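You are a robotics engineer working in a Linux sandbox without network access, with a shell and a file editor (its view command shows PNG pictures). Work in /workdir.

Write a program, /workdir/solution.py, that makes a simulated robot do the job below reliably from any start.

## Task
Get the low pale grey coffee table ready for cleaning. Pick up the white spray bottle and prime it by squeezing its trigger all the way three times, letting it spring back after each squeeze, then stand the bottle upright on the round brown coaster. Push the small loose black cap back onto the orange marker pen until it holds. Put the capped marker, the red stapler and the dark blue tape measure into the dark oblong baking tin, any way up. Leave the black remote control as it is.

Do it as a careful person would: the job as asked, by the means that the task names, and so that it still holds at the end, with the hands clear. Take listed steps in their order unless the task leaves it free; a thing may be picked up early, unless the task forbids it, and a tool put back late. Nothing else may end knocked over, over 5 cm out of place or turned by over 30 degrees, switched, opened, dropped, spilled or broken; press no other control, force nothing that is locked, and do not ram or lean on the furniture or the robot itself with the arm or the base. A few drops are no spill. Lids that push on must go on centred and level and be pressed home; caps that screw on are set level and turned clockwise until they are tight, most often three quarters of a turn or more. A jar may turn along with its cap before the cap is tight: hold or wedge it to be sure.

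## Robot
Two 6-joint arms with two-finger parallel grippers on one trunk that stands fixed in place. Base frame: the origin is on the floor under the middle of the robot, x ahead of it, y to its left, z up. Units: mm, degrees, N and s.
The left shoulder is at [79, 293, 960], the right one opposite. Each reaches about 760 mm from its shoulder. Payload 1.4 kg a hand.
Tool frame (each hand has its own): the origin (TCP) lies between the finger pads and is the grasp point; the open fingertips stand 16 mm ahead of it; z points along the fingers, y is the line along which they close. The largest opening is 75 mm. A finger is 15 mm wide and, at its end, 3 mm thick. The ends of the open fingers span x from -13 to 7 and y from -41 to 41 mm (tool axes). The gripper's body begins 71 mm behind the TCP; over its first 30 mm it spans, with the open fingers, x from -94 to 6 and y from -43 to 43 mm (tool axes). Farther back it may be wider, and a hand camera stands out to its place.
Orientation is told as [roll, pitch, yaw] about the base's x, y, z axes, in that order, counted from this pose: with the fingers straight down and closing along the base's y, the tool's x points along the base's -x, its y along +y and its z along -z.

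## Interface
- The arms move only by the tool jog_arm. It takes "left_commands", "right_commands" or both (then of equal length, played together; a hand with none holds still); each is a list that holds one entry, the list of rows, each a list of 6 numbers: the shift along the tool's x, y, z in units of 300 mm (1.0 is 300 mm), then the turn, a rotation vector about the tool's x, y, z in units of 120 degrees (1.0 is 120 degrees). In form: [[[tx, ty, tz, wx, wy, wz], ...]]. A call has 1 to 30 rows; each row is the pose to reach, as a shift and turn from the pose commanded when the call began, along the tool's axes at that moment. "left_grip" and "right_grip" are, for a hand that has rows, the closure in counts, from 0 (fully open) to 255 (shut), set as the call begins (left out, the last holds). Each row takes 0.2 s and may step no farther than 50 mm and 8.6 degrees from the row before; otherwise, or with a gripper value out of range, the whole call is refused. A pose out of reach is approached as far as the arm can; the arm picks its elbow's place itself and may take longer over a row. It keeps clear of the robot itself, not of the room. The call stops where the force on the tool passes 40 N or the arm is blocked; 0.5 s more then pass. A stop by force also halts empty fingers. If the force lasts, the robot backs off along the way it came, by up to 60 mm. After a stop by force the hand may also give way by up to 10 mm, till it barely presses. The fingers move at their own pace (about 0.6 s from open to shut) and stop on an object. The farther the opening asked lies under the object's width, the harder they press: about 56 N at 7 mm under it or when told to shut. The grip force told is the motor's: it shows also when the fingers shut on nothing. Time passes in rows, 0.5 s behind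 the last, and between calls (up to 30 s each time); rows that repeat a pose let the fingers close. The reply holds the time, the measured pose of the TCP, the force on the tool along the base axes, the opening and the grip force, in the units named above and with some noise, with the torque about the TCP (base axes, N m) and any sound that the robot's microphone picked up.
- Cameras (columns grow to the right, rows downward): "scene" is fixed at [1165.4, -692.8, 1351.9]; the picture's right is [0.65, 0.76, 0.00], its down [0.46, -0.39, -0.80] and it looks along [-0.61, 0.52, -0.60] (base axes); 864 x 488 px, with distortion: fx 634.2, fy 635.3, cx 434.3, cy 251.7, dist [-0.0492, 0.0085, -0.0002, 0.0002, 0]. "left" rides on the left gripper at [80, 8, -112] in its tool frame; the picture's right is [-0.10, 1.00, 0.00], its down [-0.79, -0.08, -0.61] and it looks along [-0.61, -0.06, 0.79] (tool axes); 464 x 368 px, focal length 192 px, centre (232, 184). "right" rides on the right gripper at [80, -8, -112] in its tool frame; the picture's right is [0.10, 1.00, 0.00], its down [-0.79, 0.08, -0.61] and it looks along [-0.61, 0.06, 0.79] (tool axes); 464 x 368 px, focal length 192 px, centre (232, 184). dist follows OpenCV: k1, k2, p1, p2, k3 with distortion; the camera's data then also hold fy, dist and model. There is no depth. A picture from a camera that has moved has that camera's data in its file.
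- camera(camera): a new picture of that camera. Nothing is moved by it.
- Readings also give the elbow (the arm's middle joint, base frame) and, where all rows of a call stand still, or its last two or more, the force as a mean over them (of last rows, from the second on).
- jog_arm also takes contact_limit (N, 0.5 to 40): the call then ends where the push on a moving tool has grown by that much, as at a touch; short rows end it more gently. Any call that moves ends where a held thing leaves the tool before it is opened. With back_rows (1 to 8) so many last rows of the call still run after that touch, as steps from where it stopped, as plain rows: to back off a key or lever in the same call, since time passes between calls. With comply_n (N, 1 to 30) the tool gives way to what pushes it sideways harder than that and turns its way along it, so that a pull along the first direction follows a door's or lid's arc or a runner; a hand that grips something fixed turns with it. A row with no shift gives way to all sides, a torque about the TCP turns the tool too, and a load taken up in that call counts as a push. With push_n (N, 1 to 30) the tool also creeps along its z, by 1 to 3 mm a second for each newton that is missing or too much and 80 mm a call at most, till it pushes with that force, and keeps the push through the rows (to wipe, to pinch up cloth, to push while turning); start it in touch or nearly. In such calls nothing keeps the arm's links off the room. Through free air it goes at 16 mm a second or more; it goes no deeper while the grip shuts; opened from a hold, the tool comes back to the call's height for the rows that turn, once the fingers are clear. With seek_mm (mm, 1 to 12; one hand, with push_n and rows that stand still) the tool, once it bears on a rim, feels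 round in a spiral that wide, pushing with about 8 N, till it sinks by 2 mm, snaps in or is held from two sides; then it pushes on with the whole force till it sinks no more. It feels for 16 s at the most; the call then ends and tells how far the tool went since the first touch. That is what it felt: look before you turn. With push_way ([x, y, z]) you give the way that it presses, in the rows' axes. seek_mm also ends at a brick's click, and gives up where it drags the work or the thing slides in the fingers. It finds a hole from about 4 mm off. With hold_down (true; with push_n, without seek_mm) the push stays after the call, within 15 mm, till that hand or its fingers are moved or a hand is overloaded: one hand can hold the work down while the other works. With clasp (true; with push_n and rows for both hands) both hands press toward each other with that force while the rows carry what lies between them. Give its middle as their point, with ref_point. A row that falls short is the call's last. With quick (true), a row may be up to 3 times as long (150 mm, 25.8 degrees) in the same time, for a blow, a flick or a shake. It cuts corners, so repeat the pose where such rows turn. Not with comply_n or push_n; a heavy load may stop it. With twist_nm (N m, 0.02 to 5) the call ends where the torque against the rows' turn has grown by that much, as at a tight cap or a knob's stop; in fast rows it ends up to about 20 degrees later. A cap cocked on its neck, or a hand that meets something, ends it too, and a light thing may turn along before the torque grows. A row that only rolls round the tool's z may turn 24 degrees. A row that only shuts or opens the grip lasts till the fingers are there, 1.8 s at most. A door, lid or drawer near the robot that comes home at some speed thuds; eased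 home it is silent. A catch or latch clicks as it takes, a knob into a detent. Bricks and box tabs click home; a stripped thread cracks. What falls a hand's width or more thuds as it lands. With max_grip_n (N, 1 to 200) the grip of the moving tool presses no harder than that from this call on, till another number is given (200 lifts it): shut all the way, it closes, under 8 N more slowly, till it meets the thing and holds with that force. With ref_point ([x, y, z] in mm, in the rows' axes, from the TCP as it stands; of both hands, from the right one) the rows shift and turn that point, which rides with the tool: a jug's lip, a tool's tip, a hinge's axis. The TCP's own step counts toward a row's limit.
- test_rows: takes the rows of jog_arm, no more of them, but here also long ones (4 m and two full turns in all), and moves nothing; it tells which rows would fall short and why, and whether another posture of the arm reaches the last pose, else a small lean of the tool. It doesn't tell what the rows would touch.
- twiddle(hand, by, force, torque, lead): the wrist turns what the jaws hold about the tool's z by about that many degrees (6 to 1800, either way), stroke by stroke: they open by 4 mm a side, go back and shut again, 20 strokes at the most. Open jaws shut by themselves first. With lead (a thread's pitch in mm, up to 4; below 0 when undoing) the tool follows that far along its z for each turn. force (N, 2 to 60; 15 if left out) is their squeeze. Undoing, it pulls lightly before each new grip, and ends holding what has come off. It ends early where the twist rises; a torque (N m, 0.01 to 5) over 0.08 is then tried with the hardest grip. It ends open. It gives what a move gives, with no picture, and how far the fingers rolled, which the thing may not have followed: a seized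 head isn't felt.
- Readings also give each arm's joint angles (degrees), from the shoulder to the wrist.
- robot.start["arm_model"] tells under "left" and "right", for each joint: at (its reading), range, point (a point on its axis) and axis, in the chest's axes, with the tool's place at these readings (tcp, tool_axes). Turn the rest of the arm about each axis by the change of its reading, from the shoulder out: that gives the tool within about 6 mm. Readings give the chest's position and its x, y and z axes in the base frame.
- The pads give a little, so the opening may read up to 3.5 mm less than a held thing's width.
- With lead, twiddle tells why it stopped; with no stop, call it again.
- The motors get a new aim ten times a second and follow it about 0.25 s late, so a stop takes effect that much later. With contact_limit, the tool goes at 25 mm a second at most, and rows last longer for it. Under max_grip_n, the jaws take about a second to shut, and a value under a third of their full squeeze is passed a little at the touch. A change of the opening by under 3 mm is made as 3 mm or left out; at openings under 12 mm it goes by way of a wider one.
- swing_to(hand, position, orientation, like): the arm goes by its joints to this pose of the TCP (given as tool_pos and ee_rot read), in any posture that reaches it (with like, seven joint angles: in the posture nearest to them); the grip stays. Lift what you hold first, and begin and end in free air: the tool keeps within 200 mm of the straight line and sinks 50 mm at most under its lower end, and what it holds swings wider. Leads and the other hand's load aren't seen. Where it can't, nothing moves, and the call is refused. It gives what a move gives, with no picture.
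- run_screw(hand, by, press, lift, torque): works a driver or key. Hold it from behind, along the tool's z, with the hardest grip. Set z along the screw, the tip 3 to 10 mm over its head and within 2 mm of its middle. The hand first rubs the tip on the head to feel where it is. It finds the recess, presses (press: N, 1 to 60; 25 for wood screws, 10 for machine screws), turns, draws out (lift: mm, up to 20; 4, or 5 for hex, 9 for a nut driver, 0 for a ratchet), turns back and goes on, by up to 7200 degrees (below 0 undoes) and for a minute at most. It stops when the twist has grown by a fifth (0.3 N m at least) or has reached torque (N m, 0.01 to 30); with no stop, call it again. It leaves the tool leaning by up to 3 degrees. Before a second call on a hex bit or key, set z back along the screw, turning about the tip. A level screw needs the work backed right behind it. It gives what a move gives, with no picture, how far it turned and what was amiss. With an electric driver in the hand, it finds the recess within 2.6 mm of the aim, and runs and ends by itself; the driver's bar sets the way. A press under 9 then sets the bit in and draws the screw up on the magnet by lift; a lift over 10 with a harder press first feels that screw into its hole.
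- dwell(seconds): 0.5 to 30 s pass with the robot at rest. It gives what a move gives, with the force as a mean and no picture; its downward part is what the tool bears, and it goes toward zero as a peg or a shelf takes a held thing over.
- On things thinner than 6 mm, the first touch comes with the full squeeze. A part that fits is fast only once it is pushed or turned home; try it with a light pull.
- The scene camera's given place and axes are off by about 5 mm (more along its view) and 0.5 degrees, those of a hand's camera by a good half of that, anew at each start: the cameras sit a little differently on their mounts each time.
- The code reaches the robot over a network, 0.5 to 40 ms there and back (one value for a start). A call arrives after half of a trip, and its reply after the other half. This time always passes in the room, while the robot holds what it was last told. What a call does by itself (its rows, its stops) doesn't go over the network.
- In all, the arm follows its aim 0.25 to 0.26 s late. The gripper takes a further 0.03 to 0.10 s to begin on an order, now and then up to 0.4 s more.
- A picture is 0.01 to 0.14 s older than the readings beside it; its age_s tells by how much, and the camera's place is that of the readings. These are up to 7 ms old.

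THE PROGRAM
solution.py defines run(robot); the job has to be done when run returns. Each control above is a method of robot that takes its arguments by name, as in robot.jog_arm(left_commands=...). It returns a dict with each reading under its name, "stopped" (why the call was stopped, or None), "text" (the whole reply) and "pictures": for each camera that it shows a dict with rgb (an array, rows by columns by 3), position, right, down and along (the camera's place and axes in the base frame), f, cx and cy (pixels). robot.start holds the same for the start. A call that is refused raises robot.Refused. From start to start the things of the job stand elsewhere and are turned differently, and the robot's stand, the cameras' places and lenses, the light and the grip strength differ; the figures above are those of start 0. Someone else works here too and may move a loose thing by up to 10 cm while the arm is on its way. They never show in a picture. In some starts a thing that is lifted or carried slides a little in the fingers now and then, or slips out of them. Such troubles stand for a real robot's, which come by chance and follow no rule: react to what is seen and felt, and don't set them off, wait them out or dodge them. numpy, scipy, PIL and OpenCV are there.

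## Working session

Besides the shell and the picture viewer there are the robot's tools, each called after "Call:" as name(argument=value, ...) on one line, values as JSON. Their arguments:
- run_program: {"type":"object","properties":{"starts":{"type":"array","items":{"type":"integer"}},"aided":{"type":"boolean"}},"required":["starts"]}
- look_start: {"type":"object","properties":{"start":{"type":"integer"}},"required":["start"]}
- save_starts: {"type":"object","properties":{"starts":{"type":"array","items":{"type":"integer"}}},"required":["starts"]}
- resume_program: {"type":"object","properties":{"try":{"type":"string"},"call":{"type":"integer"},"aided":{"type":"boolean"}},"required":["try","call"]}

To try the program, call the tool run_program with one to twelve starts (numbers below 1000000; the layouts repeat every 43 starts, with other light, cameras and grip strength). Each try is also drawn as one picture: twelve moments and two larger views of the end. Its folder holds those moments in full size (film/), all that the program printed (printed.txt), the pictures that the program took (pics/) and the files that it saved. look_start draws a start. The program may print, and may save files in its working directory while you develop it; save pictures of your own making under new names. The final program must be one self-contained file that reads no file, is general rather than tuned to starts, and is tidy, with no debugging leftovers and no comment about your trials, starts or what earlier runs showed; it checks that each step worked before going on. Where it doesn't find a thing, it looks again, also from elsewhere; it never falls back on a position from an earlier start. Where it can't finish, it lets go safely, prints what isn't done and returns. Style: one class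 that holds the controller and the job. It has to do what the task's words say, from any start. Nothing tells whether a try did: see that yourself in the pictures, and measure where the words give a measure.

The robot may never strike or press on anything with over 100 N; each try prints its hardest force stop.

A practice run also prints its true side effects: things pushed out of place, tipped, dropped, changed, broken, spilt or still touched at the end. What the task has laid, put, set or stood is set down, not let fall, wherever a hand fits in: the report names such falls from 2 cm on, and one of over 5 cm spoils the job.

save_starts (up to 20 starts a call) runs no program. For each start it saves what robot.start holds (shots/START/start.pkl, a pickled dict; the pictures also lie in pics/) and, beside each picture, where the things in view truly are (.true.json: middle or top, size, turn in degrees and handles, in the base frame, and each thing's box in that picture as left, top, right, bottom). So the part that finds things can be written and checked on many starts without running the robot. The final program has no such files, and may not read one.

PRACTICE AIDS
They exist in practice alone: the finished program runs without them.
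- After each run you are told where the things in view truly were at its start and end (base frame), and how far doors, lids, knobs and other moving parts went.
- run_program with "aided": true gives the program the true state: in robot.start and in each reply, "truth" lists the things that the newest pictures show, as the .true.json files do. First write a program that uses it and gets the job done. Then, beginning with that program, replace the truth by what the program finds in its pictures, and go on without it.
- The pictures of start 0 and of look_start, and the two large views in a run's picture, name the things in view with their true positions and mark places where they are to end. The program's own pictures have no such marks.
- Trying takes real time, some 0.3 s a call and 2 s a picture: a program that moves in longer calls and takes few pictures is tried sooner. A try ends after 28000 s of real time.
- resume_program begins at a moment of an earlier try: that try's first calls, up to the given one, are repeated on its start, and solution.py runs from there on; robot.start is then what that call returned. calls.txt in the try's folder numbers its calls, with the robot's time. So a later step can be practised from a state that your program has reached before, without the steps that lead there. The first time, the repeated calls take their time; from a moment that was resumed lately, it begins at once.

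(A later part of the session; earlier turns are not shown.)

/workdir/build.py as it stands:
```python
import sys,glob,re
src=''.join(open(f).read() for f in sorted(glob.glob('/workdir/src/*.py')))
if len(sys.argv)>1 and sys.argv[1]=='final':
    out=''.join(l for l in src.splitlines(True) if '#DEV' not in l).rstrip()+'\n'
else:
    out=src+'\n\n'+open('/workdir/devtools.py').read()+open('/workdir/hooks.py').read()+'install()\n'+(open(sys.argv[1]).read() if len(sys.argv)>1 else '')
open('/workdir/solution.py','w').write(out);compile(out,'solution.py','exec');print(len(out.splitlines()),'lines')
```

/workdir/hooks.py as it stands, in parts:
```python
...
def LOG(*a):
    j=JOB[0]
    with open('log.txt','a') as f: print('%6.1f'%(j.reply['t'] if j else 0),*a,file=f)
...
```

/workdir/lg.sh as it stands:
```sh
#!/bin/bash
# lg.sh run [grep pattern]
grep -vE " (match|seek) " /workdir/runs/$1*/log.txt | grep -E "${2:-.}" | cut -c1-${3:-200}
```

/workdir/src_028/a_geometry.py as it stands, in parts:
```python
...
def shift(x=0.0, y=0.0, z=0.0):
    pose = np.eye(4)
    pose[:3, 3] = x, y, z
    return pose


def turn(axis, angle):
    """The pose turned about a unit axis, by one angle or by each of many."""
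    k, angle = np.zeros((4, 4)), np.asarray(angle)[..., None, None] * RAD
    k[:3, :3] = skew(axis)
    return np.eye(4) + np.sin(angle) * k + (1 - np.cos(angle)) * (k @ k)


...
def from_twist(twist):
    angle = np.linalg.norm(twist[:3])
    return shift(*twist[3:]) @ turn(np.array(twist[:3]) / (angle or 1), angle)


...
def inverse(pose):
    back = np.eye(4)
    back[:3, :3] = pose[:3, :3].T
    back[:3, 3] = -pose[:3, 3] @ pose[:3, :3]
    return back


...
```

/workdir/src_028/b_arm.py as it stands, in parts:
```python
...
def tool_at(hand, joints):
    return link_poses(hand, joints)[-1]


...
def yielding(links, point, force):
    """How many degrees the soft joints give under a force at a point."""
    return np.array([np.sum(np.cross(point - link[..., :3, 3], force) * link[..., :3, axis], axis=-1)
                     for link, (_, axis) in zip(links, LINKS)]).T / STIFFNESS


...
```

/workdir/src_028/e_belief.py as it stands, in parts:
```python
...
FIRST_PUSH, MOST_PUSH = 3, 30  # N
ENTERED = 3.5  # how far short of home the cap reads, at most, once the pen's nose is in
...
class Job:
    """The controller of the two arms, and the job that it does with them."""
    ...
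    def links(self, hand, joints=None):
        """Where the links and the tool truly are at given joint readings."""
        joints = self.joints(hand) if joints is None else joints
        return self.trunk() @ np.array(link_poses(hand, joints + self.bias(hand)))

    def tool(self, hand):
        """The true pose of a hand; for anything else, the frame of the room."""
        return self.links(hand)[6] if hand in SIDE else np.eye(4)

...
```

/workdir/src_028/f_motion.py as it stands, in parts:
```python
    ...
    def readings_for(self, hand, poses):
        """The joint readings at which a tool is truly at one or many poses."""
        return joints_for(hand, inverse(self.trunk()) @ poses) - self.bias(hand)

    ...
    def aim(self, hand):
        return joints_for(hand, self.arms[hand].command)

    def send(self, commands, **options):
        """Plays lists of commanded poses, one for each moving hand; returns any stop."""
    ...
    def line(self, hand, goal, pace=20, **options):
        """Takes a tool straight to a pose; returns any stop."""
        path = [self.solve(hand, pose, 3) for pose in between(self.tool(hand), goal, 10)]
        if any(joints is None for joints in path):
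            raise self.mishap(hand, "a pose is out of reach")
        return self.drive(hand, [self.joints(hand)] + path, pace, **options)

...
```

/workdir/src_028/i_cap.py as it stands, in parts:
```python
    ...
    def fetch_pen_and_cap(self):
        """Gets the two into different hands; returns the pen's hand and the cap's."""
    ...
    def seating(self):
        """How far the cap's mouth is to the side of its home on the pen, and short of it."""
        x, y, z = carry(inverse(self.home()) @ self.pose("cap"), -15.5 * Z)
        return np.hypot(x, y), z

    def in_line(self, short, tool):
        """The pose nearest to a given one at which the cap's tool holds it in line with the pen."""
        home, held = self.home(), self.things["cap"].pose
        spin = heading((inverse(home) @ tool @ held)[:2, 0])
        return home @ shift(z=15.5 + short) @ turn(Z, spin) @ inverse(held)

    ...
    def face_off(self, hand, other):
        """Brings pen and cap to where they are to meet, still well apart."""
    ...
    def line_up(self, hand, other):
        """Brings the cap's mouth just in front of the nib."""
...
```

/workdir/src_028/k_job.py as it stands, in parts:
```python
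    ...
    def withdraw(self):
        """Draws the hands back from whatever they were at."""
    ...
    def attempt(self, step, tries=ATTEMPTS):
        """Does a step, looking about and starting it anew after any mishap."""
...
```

View /workdir/v/o.jpg

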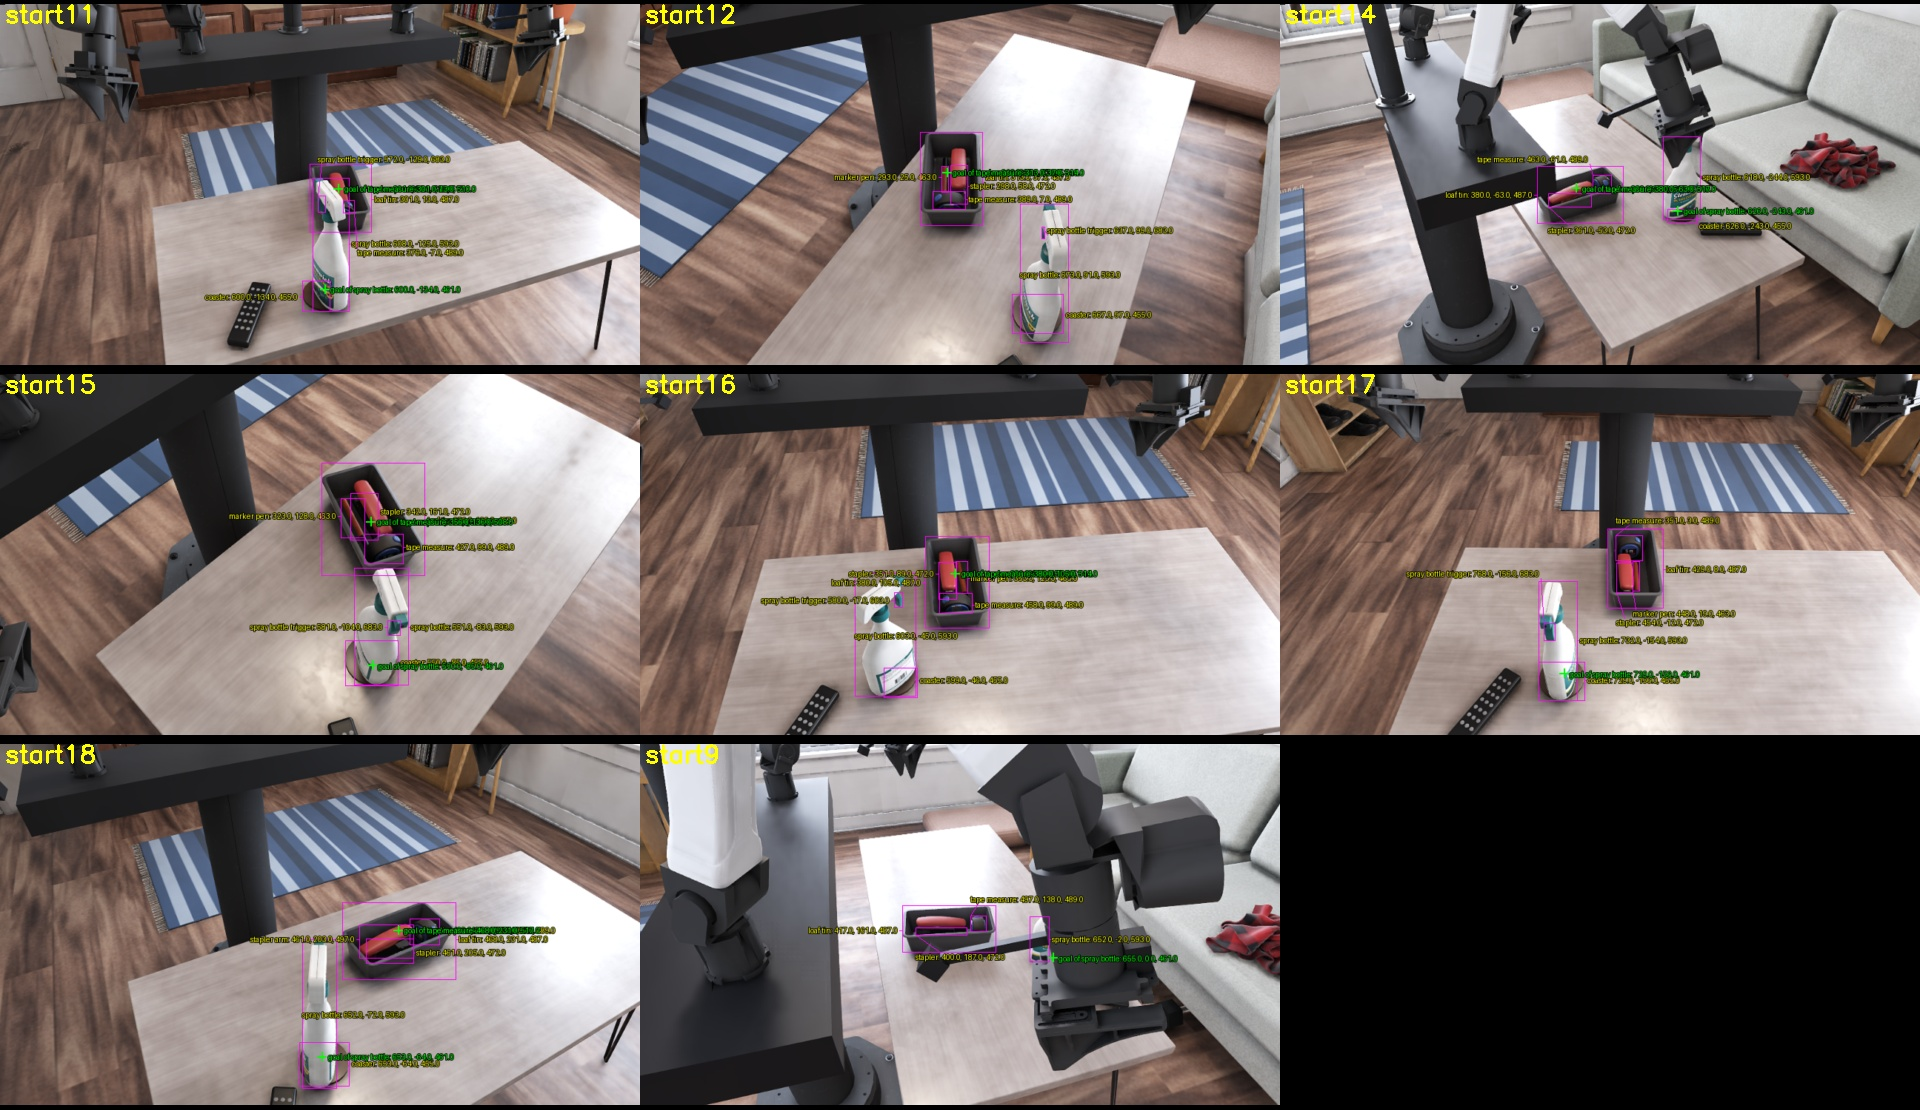

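```bash
cd /workdir && ls runs/028_start14/pics | tail -4 && cat > ends2.py <<'E'
import sys,glob,cv2,numpy as np
ims=[]
for d in sorted(glob.glob(f'/workdir/runs/{sys.argv[1]}_*')):
    fs=sorted(f for f in glob.glob(d+'/pics/*.png') if 'scene' not in f)
    for k in map(int,sys.argv[2:] or [1]):
        c=cv2.imread(fs[-k]);c=np.clip(255*(c/255.)**.7,0,255).astype(np.uint8);cv2.putText(c,d.split('_')[-1]+' '+fs[-k].split('/')[-1],(5,22),0,.6,(0,255,255),2);ims.append(c)
while len(ims)%4: ims.append(ims[0]*0)
cv2.imwrite('/workdir/v/o.jpg',np.vstack([np.hstack(ims[i:i+4]) for i in range(0,len(ims),4)]))
E
python ends2.py 028 1
```

```text
372_right.json
372_right.png
375_scene.json
375_scene.png
```

View /workdir/v/o.jpg

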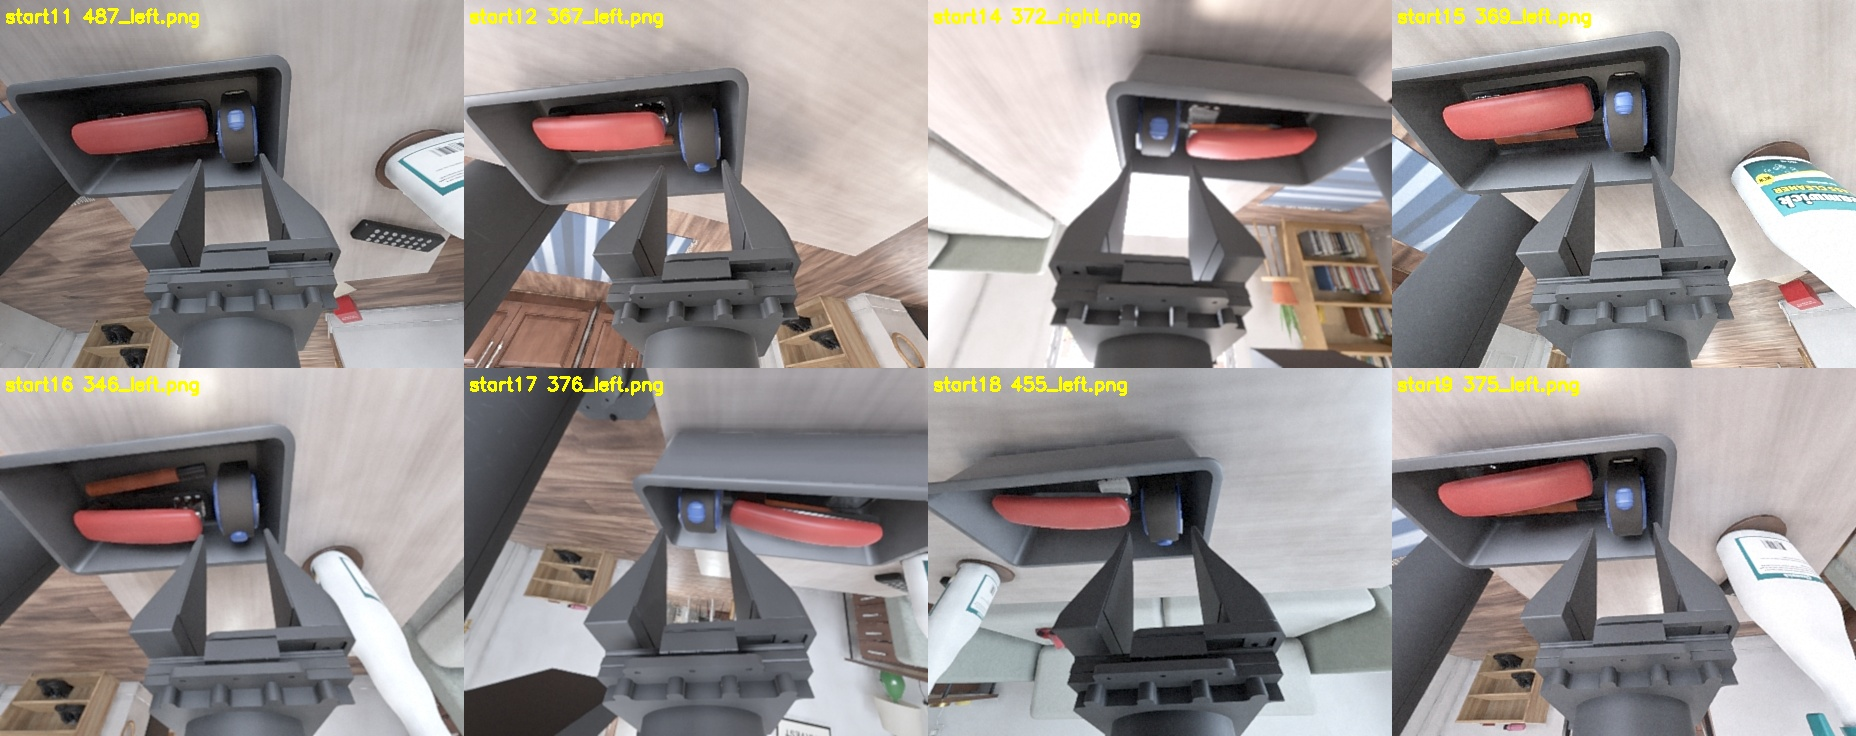

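```bash
cd /workdir && for r in 9 11 12 14 15 16 17 18; do echo == $r; ./lg.sh 028_start$r "TROUBLE|snap|seat|pull|line up|mating|push" 150 | awk '{ if ($2=="line") printf "L%s/%s/%s ", substr($4,1,1),$5,$6; else if ($2=="seat"||$2=="push") {s=$0; sub(/^ *[0-9.]+ /,"",s); gsub(/ +/," ",s); printf "%s; ", s} else print "\n" $0 }'; done
```

```text
== 9

 147.4 TROUBLE the pen slipped from the fingers [('cap_pen', 2066), ('fetch_pen_and_cap', 1893), ('fetch', 1723), ('take', 1615), ('grasp', 1591), ('m

 181.6 mating plan 6.81 (1.0, array([ -8.47,  64.24, 145.12, -33.68, -48.84, -65.37]), array([-46.49,  73.73,  85.79,  -8.3 ,  36.49, -74.94]))
LT/7.2/57.8 LT/6.2/37.0 LT/1.5/25.2 seat 0 [ 3.4 10.2]; seat 1 [ 4.8 10. ]; seat 2 [ 5.1 10. ]; seat 3 [ 6.5 10.5]; seat 4 [ 6.3 10.6]; seat 5 [ 7. 10.2]; seat 6 [ 6.8 10.3]; seat 7 [ 5.2 10.6]; push 6 [5.6 0.2]; push 9 [ 6. -1.4]; push 12 [ 5.4 -3.4]; 
 253.7 SOUND heard: snap
push 15 [ 4.1 -5.3]; 
 258.5 pull 1.9 [2.8 5.1]
== 11

  69.4 TROUBLE the bottle slipped from the fingers [('prime_bottle', 1818), ('fetch', 1723), ('take', 1616), ('glide', 1154), ('line', 1149), ('drive'

 107.3 TROUBLE the arm can't follow its path [('prime_bottle', 1833), ('squeeze', 1802), ('glide', 1154), ('line', 1149), ('drive', 1136), ('send', 11

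 243.9 mating plan 5.93 (0.8544949108599015, array([-44.77,  74.18,  81.65,   8.01,  46.6 ,  30.5 ]), array([-10.59,  96.35,  84.25,  54.35, -54.74,  
LT/6.5/61.7 LT/1.7/37.2 LT/0.2/28.1 LT/0.8/24.8 seat 0 [ 0.6 11.3]; seat 1 [ 1.7 11.1]; seat 2 [ 2.4 11.1]; seat 3 [ 2.7 10.7]; seat 4 [ 1.9 11.2]; seat 5 [ 2.4 10.7]; seat 6 [ 4.6 10.3]; seat 7 [ 2.6 10.5]; LT/6.1/17.2 LT/5.3/34.6 LF/1.7/-128.7 
 322.9 TROUBLE a pose is out of reach [('cap_pen', 2070), ('line_up', 2007), ('line', 1148)]

 322.9 TROUBLE a pose is out of reach [('withdraw', 2163), ('line', 1148)]

 333.4 TROUBLE the pen has moved [('cap_pen', 2066), ('fetch_pen_and_cap', 1891), ('ready', 1699), ('relay', 1685), ('lay', 1634)]

 333.4 mating plan 6.14 (1.0, array([-24.52,  71.75, 111.05, -26.52,  47.94,  50.17]), array([ 18.12,  90.7 , 109.22, -66.83, -43.38,  89.59]))
LT/3.6/61.1 LT/3.3/34.6 LT/0.8/26.0 seat 0 [ 1.1 -0.3]; push 6 [ 0.4 -1.7]; push 9 [ 0.8 -3. ]; 
 361.9 SOUND heard: snap
push 12 [ 2.4 -5.3]; 
 366.6 pull 0.5 [2.3 3.3]
== 12

 178.1 mating plan 5.06 (0.0016394200980016649, array([ 20.47,  20.26, 143.54, -23.16, -33.69, -57.27]), array([-27.52,  43.29, 131.71, -51.1 ,  31.19
LT/9.6/61.4 LT/3.4/35.7 LT/3.2/25.4 LT/2.2/24.3 LT/1.4/23.4 seat 0 [1.6 6.7]; seat 1 [3.3 6.6]; seat 2 [3.4 7.2]; seat 3 [3.4 6.9]; seat 4 [2.1 6.2]; seat 5 [ 1.6 -2.6]; push 6 [ 1. -3.6]; push 9 [ 0.8 -5.1]; 
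 234.6 SOUND heard: snap
push 12 [ 2.7 -7.2]; 
 239.2 pull -1.6 [3.3 2.4]
== 14

 197.1 mating plan 4.87 (0.3826589209247402, array([ -6.49,  87.55,  76.67,  58.41,  28.87, -92.53]), array([ 30.27,  79.79,  88.08,  -4.06, -47.84,  
LT/7.5/62.6 LT/1.5/37.3 LT/1.6/24.2 LT/0.5/24.5 seat 0 [0.6 1.5]; push 6 [0.7 0.4]; push 9 [ 0.1 -1.3]; push 12 [ 0.2 -2.4]; push 15 [ 1. -3.9]; 
 235.9 SOUND heard: snap
push 18 [ 1.7 -5.9]; 
 241.2 pull 2.5 [2.8 6. ]

 328.3 TROUBLE the tape slipped from the fingers [('<lambda>', 2215), ('stow', 2148), ('lay', 1628), ('move', 1244), ('drive', 1136), ('send', 1115), 
== 15

 161.3 mating plan 5.62 (0.42135309708629337, array([  5.44,  67.78, 135.41, -68.12, -32.77, -91.05]), array([-43.15,  73.04, 102.63, -61.12,  17.45, 
LT/2.4/57.6 LT/3.0/36.1 LT/2.5/26.5 LT/2.9/25.2 LT/1.9/23.8 LT/2.4/24.3 LT/1.5/23.5 seat 0 [2.2 5.6]; seat 1 [1.8 6.1]; seat 2 [1.2 6.5]; seat 3 [1.7 6.1]; seat 4 [2.6 6.2]; seat 5 [0.2 6. ]; seat 6 [1.9 5.9]; seat 7 [ 2.2 -3.1]; push 6 [ 2.6 -4.4]; push 9 [ 2.8 -5.5]; 
 234.1 SOUND heard: snap
push 12 [ 3.8 -7.4]; 
 238.7 pull -2.8 [ 2.6 -0.8]
== 16

 170.6 mating plan 6.25 (1.0, array([ -3.59,  66.17, 146.47, -53.62, -39.24, -63.73]), array([-46.6 ,  73.23,  83.16,  -9.74,  29.64, -84.21]))
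LT/2.3/58.8 LF/5.7/35.8 LF/1.7/38.2 LF/0.9/39.1 
 198.7 TROUBLE the pen doesn't show in front of the cap [('cap_pen', 2070), ('line_up', 2004)]

 201.5 mating plan 6.79 (1.0, array([  8.21,  69.94, 122.98, -15.8 , -43.91, -60.57]), array([-37.01,  82.32,  86.99, -33.03,  52.59, -35.56]))
LT/8.9/62.8 LT/0.5/37.6 LT/1.4/25.7 seat 0 [ 4.1 -0.5]; push 6 [ 3.3 -2.4]; push 9 [ 3.4 -3. ]; 
 231.0 SOUND heard: snap
push 12 [ 3.7 -4.9]; 
 235.9 pull 0.2 [6.4 4.5]
== 17

  64.5 TROUBLE the bottle slipped from the fingers [('prime_bottle', 1818), ('fetch', 1723), ('take', 1616), ('glide', 1154), ('line', 1149), ('drive'

 220.6 mating plan 5.15 (-0.0, array([-35.93,  55.11, 115.75, -33.77,  42.07,  48.78]), array([  2.27,  55.3 , 137.35, -39.82, -41.28,  91.07]))
LT/2.6/62.7 LT/0.5/38.4 LT/0.8/25.9 seat 0 [0.7 7.6]; seat 1 [1. 7.7]; seat 2 [1.9 8.2]; seat 3 [1.5 8. ]; seat 4 [1.8 8.2]; seat 5 [1.6 8.2]; seat 6 [1.6 7.8]; seat 7 [3.8 7.8]; push 6 [ 1.6 -2.8]; push 9 [ 1.6 -3.8]; 
 285.9 SOUND heard: snap
push 12 [ 2.7 -6.2]; 
 290.6 pull -0.8 [2.1 3.2]
== 18

 161.9 mating plan 5.37 (-0.0, array([ 31.28,  56.97,  97.09,  16.65, -38.98, -47.62]), array([-10.41,  66.89, 109.65,  -5.26,  56.85, -90.07]))
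LT/2.4/58.6 LT/2.4/37.6 LT/1.1/27.2 seat 0 [ 2.7 14.5]; seat 1 [ 2.9 15. ]; seat 2 [ 3.5 14.8]; seat 3 [ 3.7 14.8]; seat 4 [ 3.6 15. ]; seat 5 [ 4.9 14.3]; seat 6 [ 3.3 13.7]; seat 7 [ 3.5 14.2]; LT/3.6/10.5 LT/2.6/31.2 LT/1.5/28.6 LT/1.6/25.8 seat 0 [ 0.3 14.1]; seat 1 [ 2. 14.4]; seat 2 [ 2.7 13.7]; seat 3 [ 3.9 14.4]; seat 4 [ 8.5 -1.5]; LT/6.6/19.4 LT/0.7/35.9 LT/1.4/28.5 LT/0.2/25.2 seat 0 [0.9 7.6]; seat 1 [1.5 7.8]; seat 2 [1.5 7.5]; seat 3 [ 1.9 -1.4]; push 6 [ 2.3 -2.3]; push 9 [ 2.3 -4.3]; 
 303.1 SOUND heard: snap
push 12 [ 2.5 -6.7]; 
 308.2 pull -0.8 [1.5 2.1]
```

```bash
cd /workdir && ./lg.sh 028_start18 "PIC|line up|seat|slide|tip|CHECK" | awk '$1>180 && $1<305' | cut -c1-110 | paste - - | column -t -s$'\t' | cut -c1-200; ./lg.sh 028_start16 "PIC|line up|tip" | awk '$1>185 && $1<200' | paste - - - - - | cut -c1-220;  ./lg.sh 028_start11 "PIC|line up|tip|nib" | awk '$1>300 && $1<335' | cut -c1-100
```

```text
 190.9 PIC 33 scene	 190.9 PIC 34 left	 190.9 PIC 35 scene	 190.9 PIC 36 right	 190.9 tip (0.58, 1.0, 0.6, array([-1.5,  1.5,  0. ,  0.3,  1.4,  0. ]))
 190.9 PIC 37 left	 190.9 line up True 2.3 58.8	 194.4 PIC 38 scene	 194.4 PIC 39 right	 194.4 tip (0.52, 1.0, 0.4, array([-0.8,  1. ,  0. ,  1.2,  1.5,  0. ]))
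 194.4 PIC 40 left	 194.4 line up False 5.7 35.8	 196.6 PIC 41 scene	 196.6 PIC 42 right	 196.6 tip (0.47, 1.0, 0.4, array([-0.5,  1.2,  0. ,  1.7,  0.7,  0.2]))
 196.6 PIC 43 left	 196.6 line up False 1.7 38.2	 198.7 PIC 44 scene	 198.7 PIC 45 right	 198.7 tip (0.48, 1.0, 0.6, array([-0.7,  1.8,  0. ,  1.6,  0.4,  0.3]))
 198.7 PIC 46 left	 198.7 line up False 0.9 39.1			
 318.3 PIC 63 scene
 318.3 PIC 64 left
 318.3 tip (0.88, 0.98, 0.3, array([ 0.1,  0.5,  0. , -0.8,  0.2,  0.7]))
 318.3 PIC 65 right
 318.3 line up True 6.1 17.2
 320.9 PIC 66 scene
 320.9 PIC 67 left
 320.9 tip (0.82, 1.0, 0.4, array([ 0.2,  1.1,  0. ,  0.2, -0.2,  0.8]))
 320.9 PIC 68 right
 320.9 line up True 5.3 34.6
 322.9 nib flipped
 322.9 PIC 69 scene
 322.9 PIC 70 left
 322.9 tip None
 322.9 PIC 71 right
 322.9 line up False 1.7 -128.7
 322.9 PIC 72 scene
 333.4 nib flipped
 333.4 PIC 73 scene
 333.4 PIC 74 left
 333.4 PIC 75 scenebash: column: command not found
```

```bash
cd /workdir && ./lg.sh 028_start18 "PIC|line up|seat|slide|CHECK" | awk '$1>180 && $1<305' | tr -s ' ' | tr '\n' '|' | cut -c1-2500; echo; python zoom.py 028_start16 pen 110 38 39 40 44 45 46 && cp v/o.jpg v/o1.jpg; python zoom.py 028_start11 pen 110 63 64 65 69 70 71 && cp v/o.jpg v/o2.jpg; cat zoom.py
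```

```text
 181.8 PIC 33 scene| 181.8 PIC 34 left| 181.8 CHECKPOINT faced call 161| 181.8 PIC 35 scene| 181.8 PIC 36 right| 181.8 PIC 37 left| 181.8 line up True 2.4 58.6| 184.9 PIC 38 scene| 184.9 PIC 39 right| 184.9 PIC 40 left| 184.9 line up True 2.4 37.6| 187.0 PIC 41 scene| 187.0 PIC 42 right| 187.0 PIC 43 left| 187.0 line up True 1.1 27.2| 189.2 slide [ 2. 19.9]| 191.2 slide [ 2.5 18.9]| 193.2 slide [ 3.2 17.4]| 194.6 seat 0 [ 2.7 14.5]| 199.3 seat 1 [ 2.9 15. ]| 204.1 seat 2 [ 3.5 14.8]| 208.9 seat 3 [ 3.7 14.8]| 213.7 seat 4 [ 3.6 15. ]| 218.5 seat 5 [ 4.9 14.3]| 223.3 seat 6 [ 3.3 13.7]| 228.1 seat 7 [ 3.5 14.2]| 236.6 PIC 44 scene| 236.6 PIC 45 right| 236.6 PIC 46 left| 236.6 line up True 3.6 10.5| 239.4 PIC 47 scene| 239.4 PIC 48 right| 239.4 PIC 49 left| 239.4 line up True 2.6 31.2| 241.4 PIC 50 scene| 241.4 PIC 51 right| 241.4 PIC 52 left| 241.4 line up True 1.5 28.6| 243.2 PIC 53 scene| 243.2 PIC 54 right| 243.2 PIC 55 left| 243.2 line up True 1.6 25.8| 245.2 slide [ 2.2 19.2]| 246.8 slide [ 1.2 17.3]| 248.8 slide [ 0.8 16.3]| 250.2 seat 0 [ 0.3 14.1]| 254.9 seat 1 [ 2. 14.4]| 260.0 seat 2 [ 2.7 13.7]| 264.8 seat 3 [ 3.9 14.4]| 269.6 seat 4 [ 8.5 -1.5]| 273.6 PIC 56 scene| 273.6 PIC 57 right| 273.6 PIC 58 left| 273.6 line up True 6.6 19.4| 276.0 PIC 59 scene| 276.0 PIC 60 right| 276.0 PIC 61 left| 276.0 line up True 0.7 35.9| 278.0 PIC 62 scene| 278.0 PIC 63 right| 278.0 PIC 64 left| 278.0 line up True 1.4 28.5| 279.6 PIC 65 scene| 279.6 PIC 66 right| 279.6 PIC 67 left| 279.6 line up True 0.2 25.2| 282.0 slide [ 1. 17.4]| 283.4 slide [ 0.5 13.4]| 284.9 slide [0.7 9.7]| 286.3 seat 0 [0.9 7.6]| 291.1 seat 1 [1.5 7.8]| 295.9 seat 2 [1.5 7.5]| 300.7 seat 3 [ 1.9 -1.4]|

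from off import *
# zoom.py run name size id... : raw (brightened) and overlaid crops round a thing
run,name,size=sys.argv[1],sys.argv[2],int(sys.argv[3]);T=[]
for n in sys.argv[4:]:
    j,v=load(run,int(n));j.study(v);back=inverse(j.eye(v.camera))
    c=project(v,carry(back@j.pose(name),(50*Z if name in('pen','marker') else 0*Z)));o=np.clip(np.rint(c-size/2),0,v.size-size).astype(int)
    k=400//size;rgb=v.raw['rgb'] if v.camera in SIDE else v.rgb.astype(np.uint8)
    im=cv2.resize(rgb[o[1]:o[1]+size,o[0]:o[0]+size,::-1].copy(),None,fx=k,fy=k,interpolation=cv2.INTER_CUBIC)
    im=(255*(im/255.)**0.6).astype(np.uint8);ov=im.copy()
    for m in j.things:
        if m in(name,'pen','cap','marker'): draw(ov,v,SHAPES[m],back@j.pose(m),k,off=o)
    cv2.putText(ov,f'{n} {v.camera}',(5,20),0,.6,(0,255,255),2);T.append(np.vstack([im,ov]))
cv2.imwrite('v/o.jpg',np.hstack(T),[1,90])
```

View /workdir/v/o1.jpg

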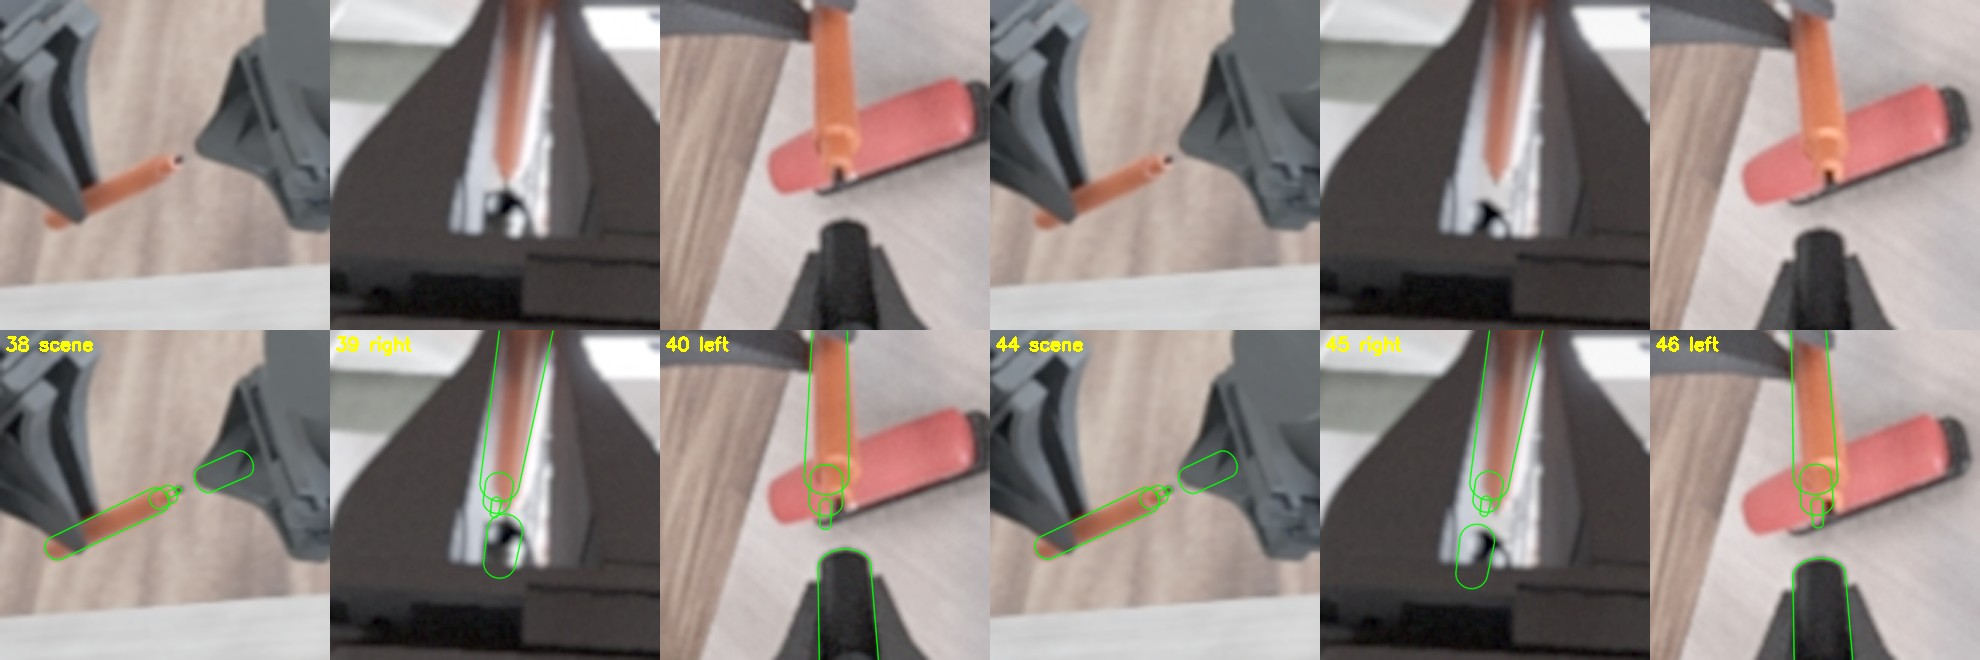

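View /workdir/v/o2.jpg

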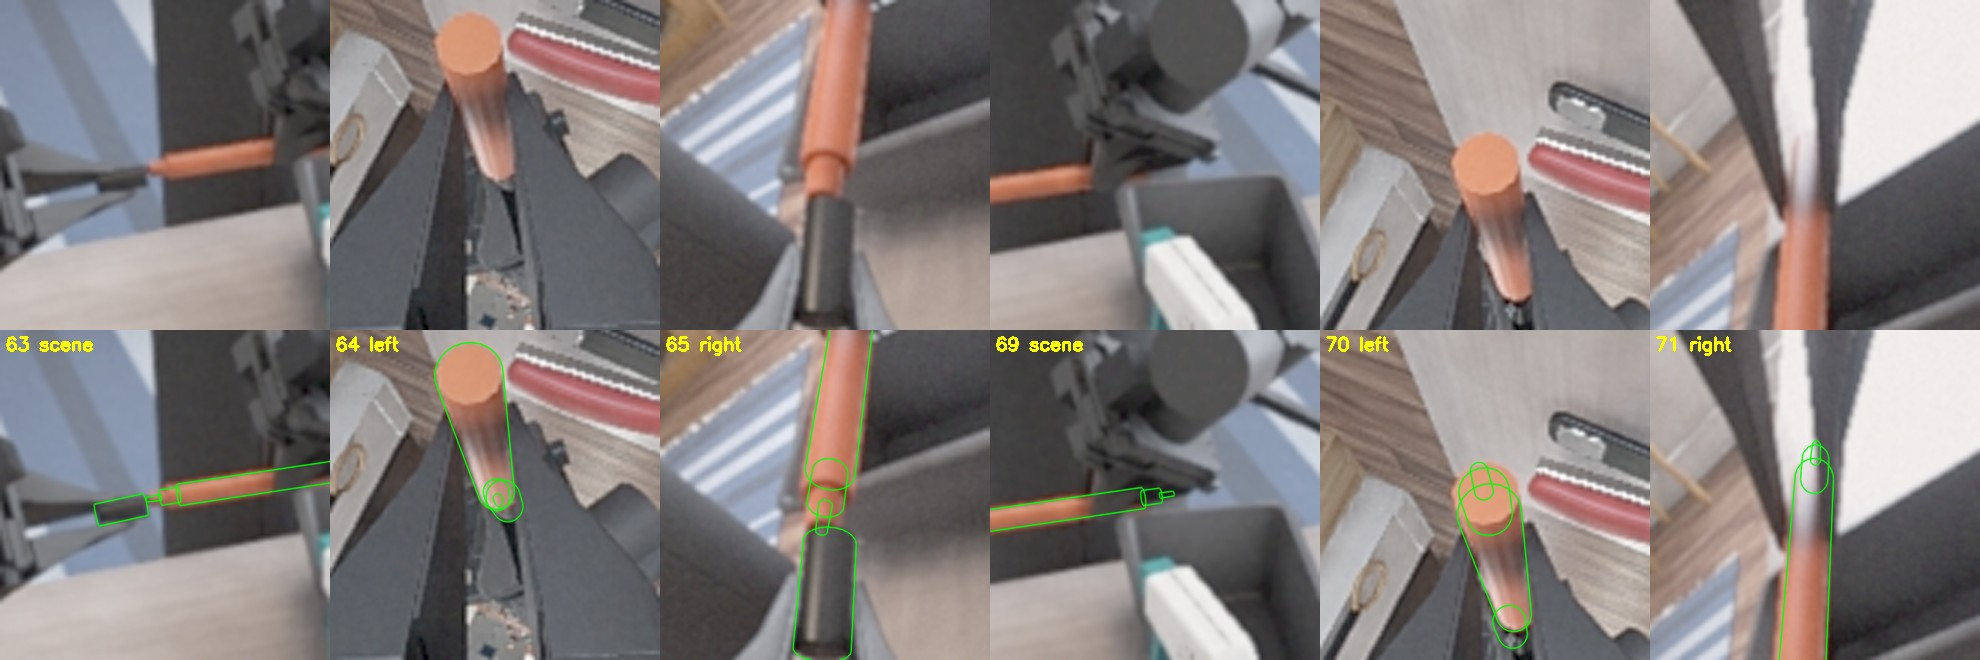

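```bash
cd /workdir && cat > x9.py <<'E'


def presser2(self, hand, other):
    home = self.home(); tool = self.in_line(0, self.tool(other)); rest = self.aim(hand); sag = self.arms[other].sag
    gives = {arm: np.array([yielding(self.links(arm), home[:3, 3], sign * way) for way in home[:3, :3].T])
             for arm, sign in ((hand, 1), (other, -1))}
    def bear(forces, tilts=None):
        forces = np.array(forces, float); tilts = np.zeros_like(forces) if tilts is None else tilts
        pivot = home @ shift(z=9)
        tools = np.array([pivot @ from_twist(np.r_[t, 0, 0, 0]) @ inverse(pivot) @ tool for t in tilts])
        rests = {hand: rest, other: self.readings_for(other, tools) + sag}
        return self.send({arm: tool_at(arm, rests[arm] + forces @ gives[arm]) for arm in rests})
    return bear

def feel(self, bear, var):
    stopped = bear(np.outer(np.linspace(0, FIRST_PUSH if var == 'A' else 1.5, 4), Z)); H = []
    for stroke in range(9):
        aside, away = self.seating(); H.append((round(aside, 1), round(away, 1)))
        if stopped or aside > 10 or not ENTERED < away < 15 or stroke == 8: break
        if var == 'A':
            sweep = (1 + stroke / 5) * np.sin(np.linspace(0, 2 * np.pi, 19))
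            stopped = bear([*np.outer(sweep, turn(Z, 67.5 * stroke)[:3, 0]) + 0.3 * Z, 2 * Z, FIRST_PUSH * Z])
        else:
            tilt, amp = {'B': (8, 2), 'C': (8, 1.2), 'D': (4, 2)}[var]
            d = turn(Z, 137 * stroke)[:3, 0]; t = np.arange(1, 21)
            side = np.interp(t, [0, 4, 6, 12, 16, 19], [0, -1, -1, 1, 1, 0]) * amp
            lean = np.interp(t, [0, 5, 12, 17], [0, 1, 1, 0]) * tilt
            push = np.interp(t, [0, 2, 12, 17], [1, 0, 0.3, 2.5])
            stopped = bear(np.outer(side, d) + np.outer(push, Z), np.outer(lean, np.cross(Z, d)))
    LOG('RESULT', var, 'in' if not stopped and aside < 9 and away <= ENTERED else 'out', len(H) - 1, H)

def run(robot):
    j = Job(robot); j.attempt(j.survey)
    def setup():
        global HANDS
        HANDS = j.fetch_pen_and_cap(); j.face_off(*HANDS)
    if not j.attempt(setup, 3): return
    fails = 0
    for k in range(12):
        hand, other = HANDS
        try:
            j.line_up(hand, other)
            sag = j.arms[other].sag; S = []
            for short in (19, 13, 6):
                j.line(other, j.in_line(short, j.tool(other)), 3); j.arms[other].sag = sag; S.append(np.round(j.seating(), 1).tolist())
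            LOG('slide', S)
            bear = presser2(j, hand, other)
            feel(j, bear, 'ABCD'[k % 4])
            bear(np.outer([1, 0], Z))
            j.line(other, j.in_line(36, j.tool(other)), 5)
        except Exception as e:
            LOG('TROUBLE', repr(e)); fails += 1
            if fails > 2 or not j.attempt(lambda: (j.withdraw(), setup()), 2): break
E
python build.py x9.py
```

```text
2351 lines
```

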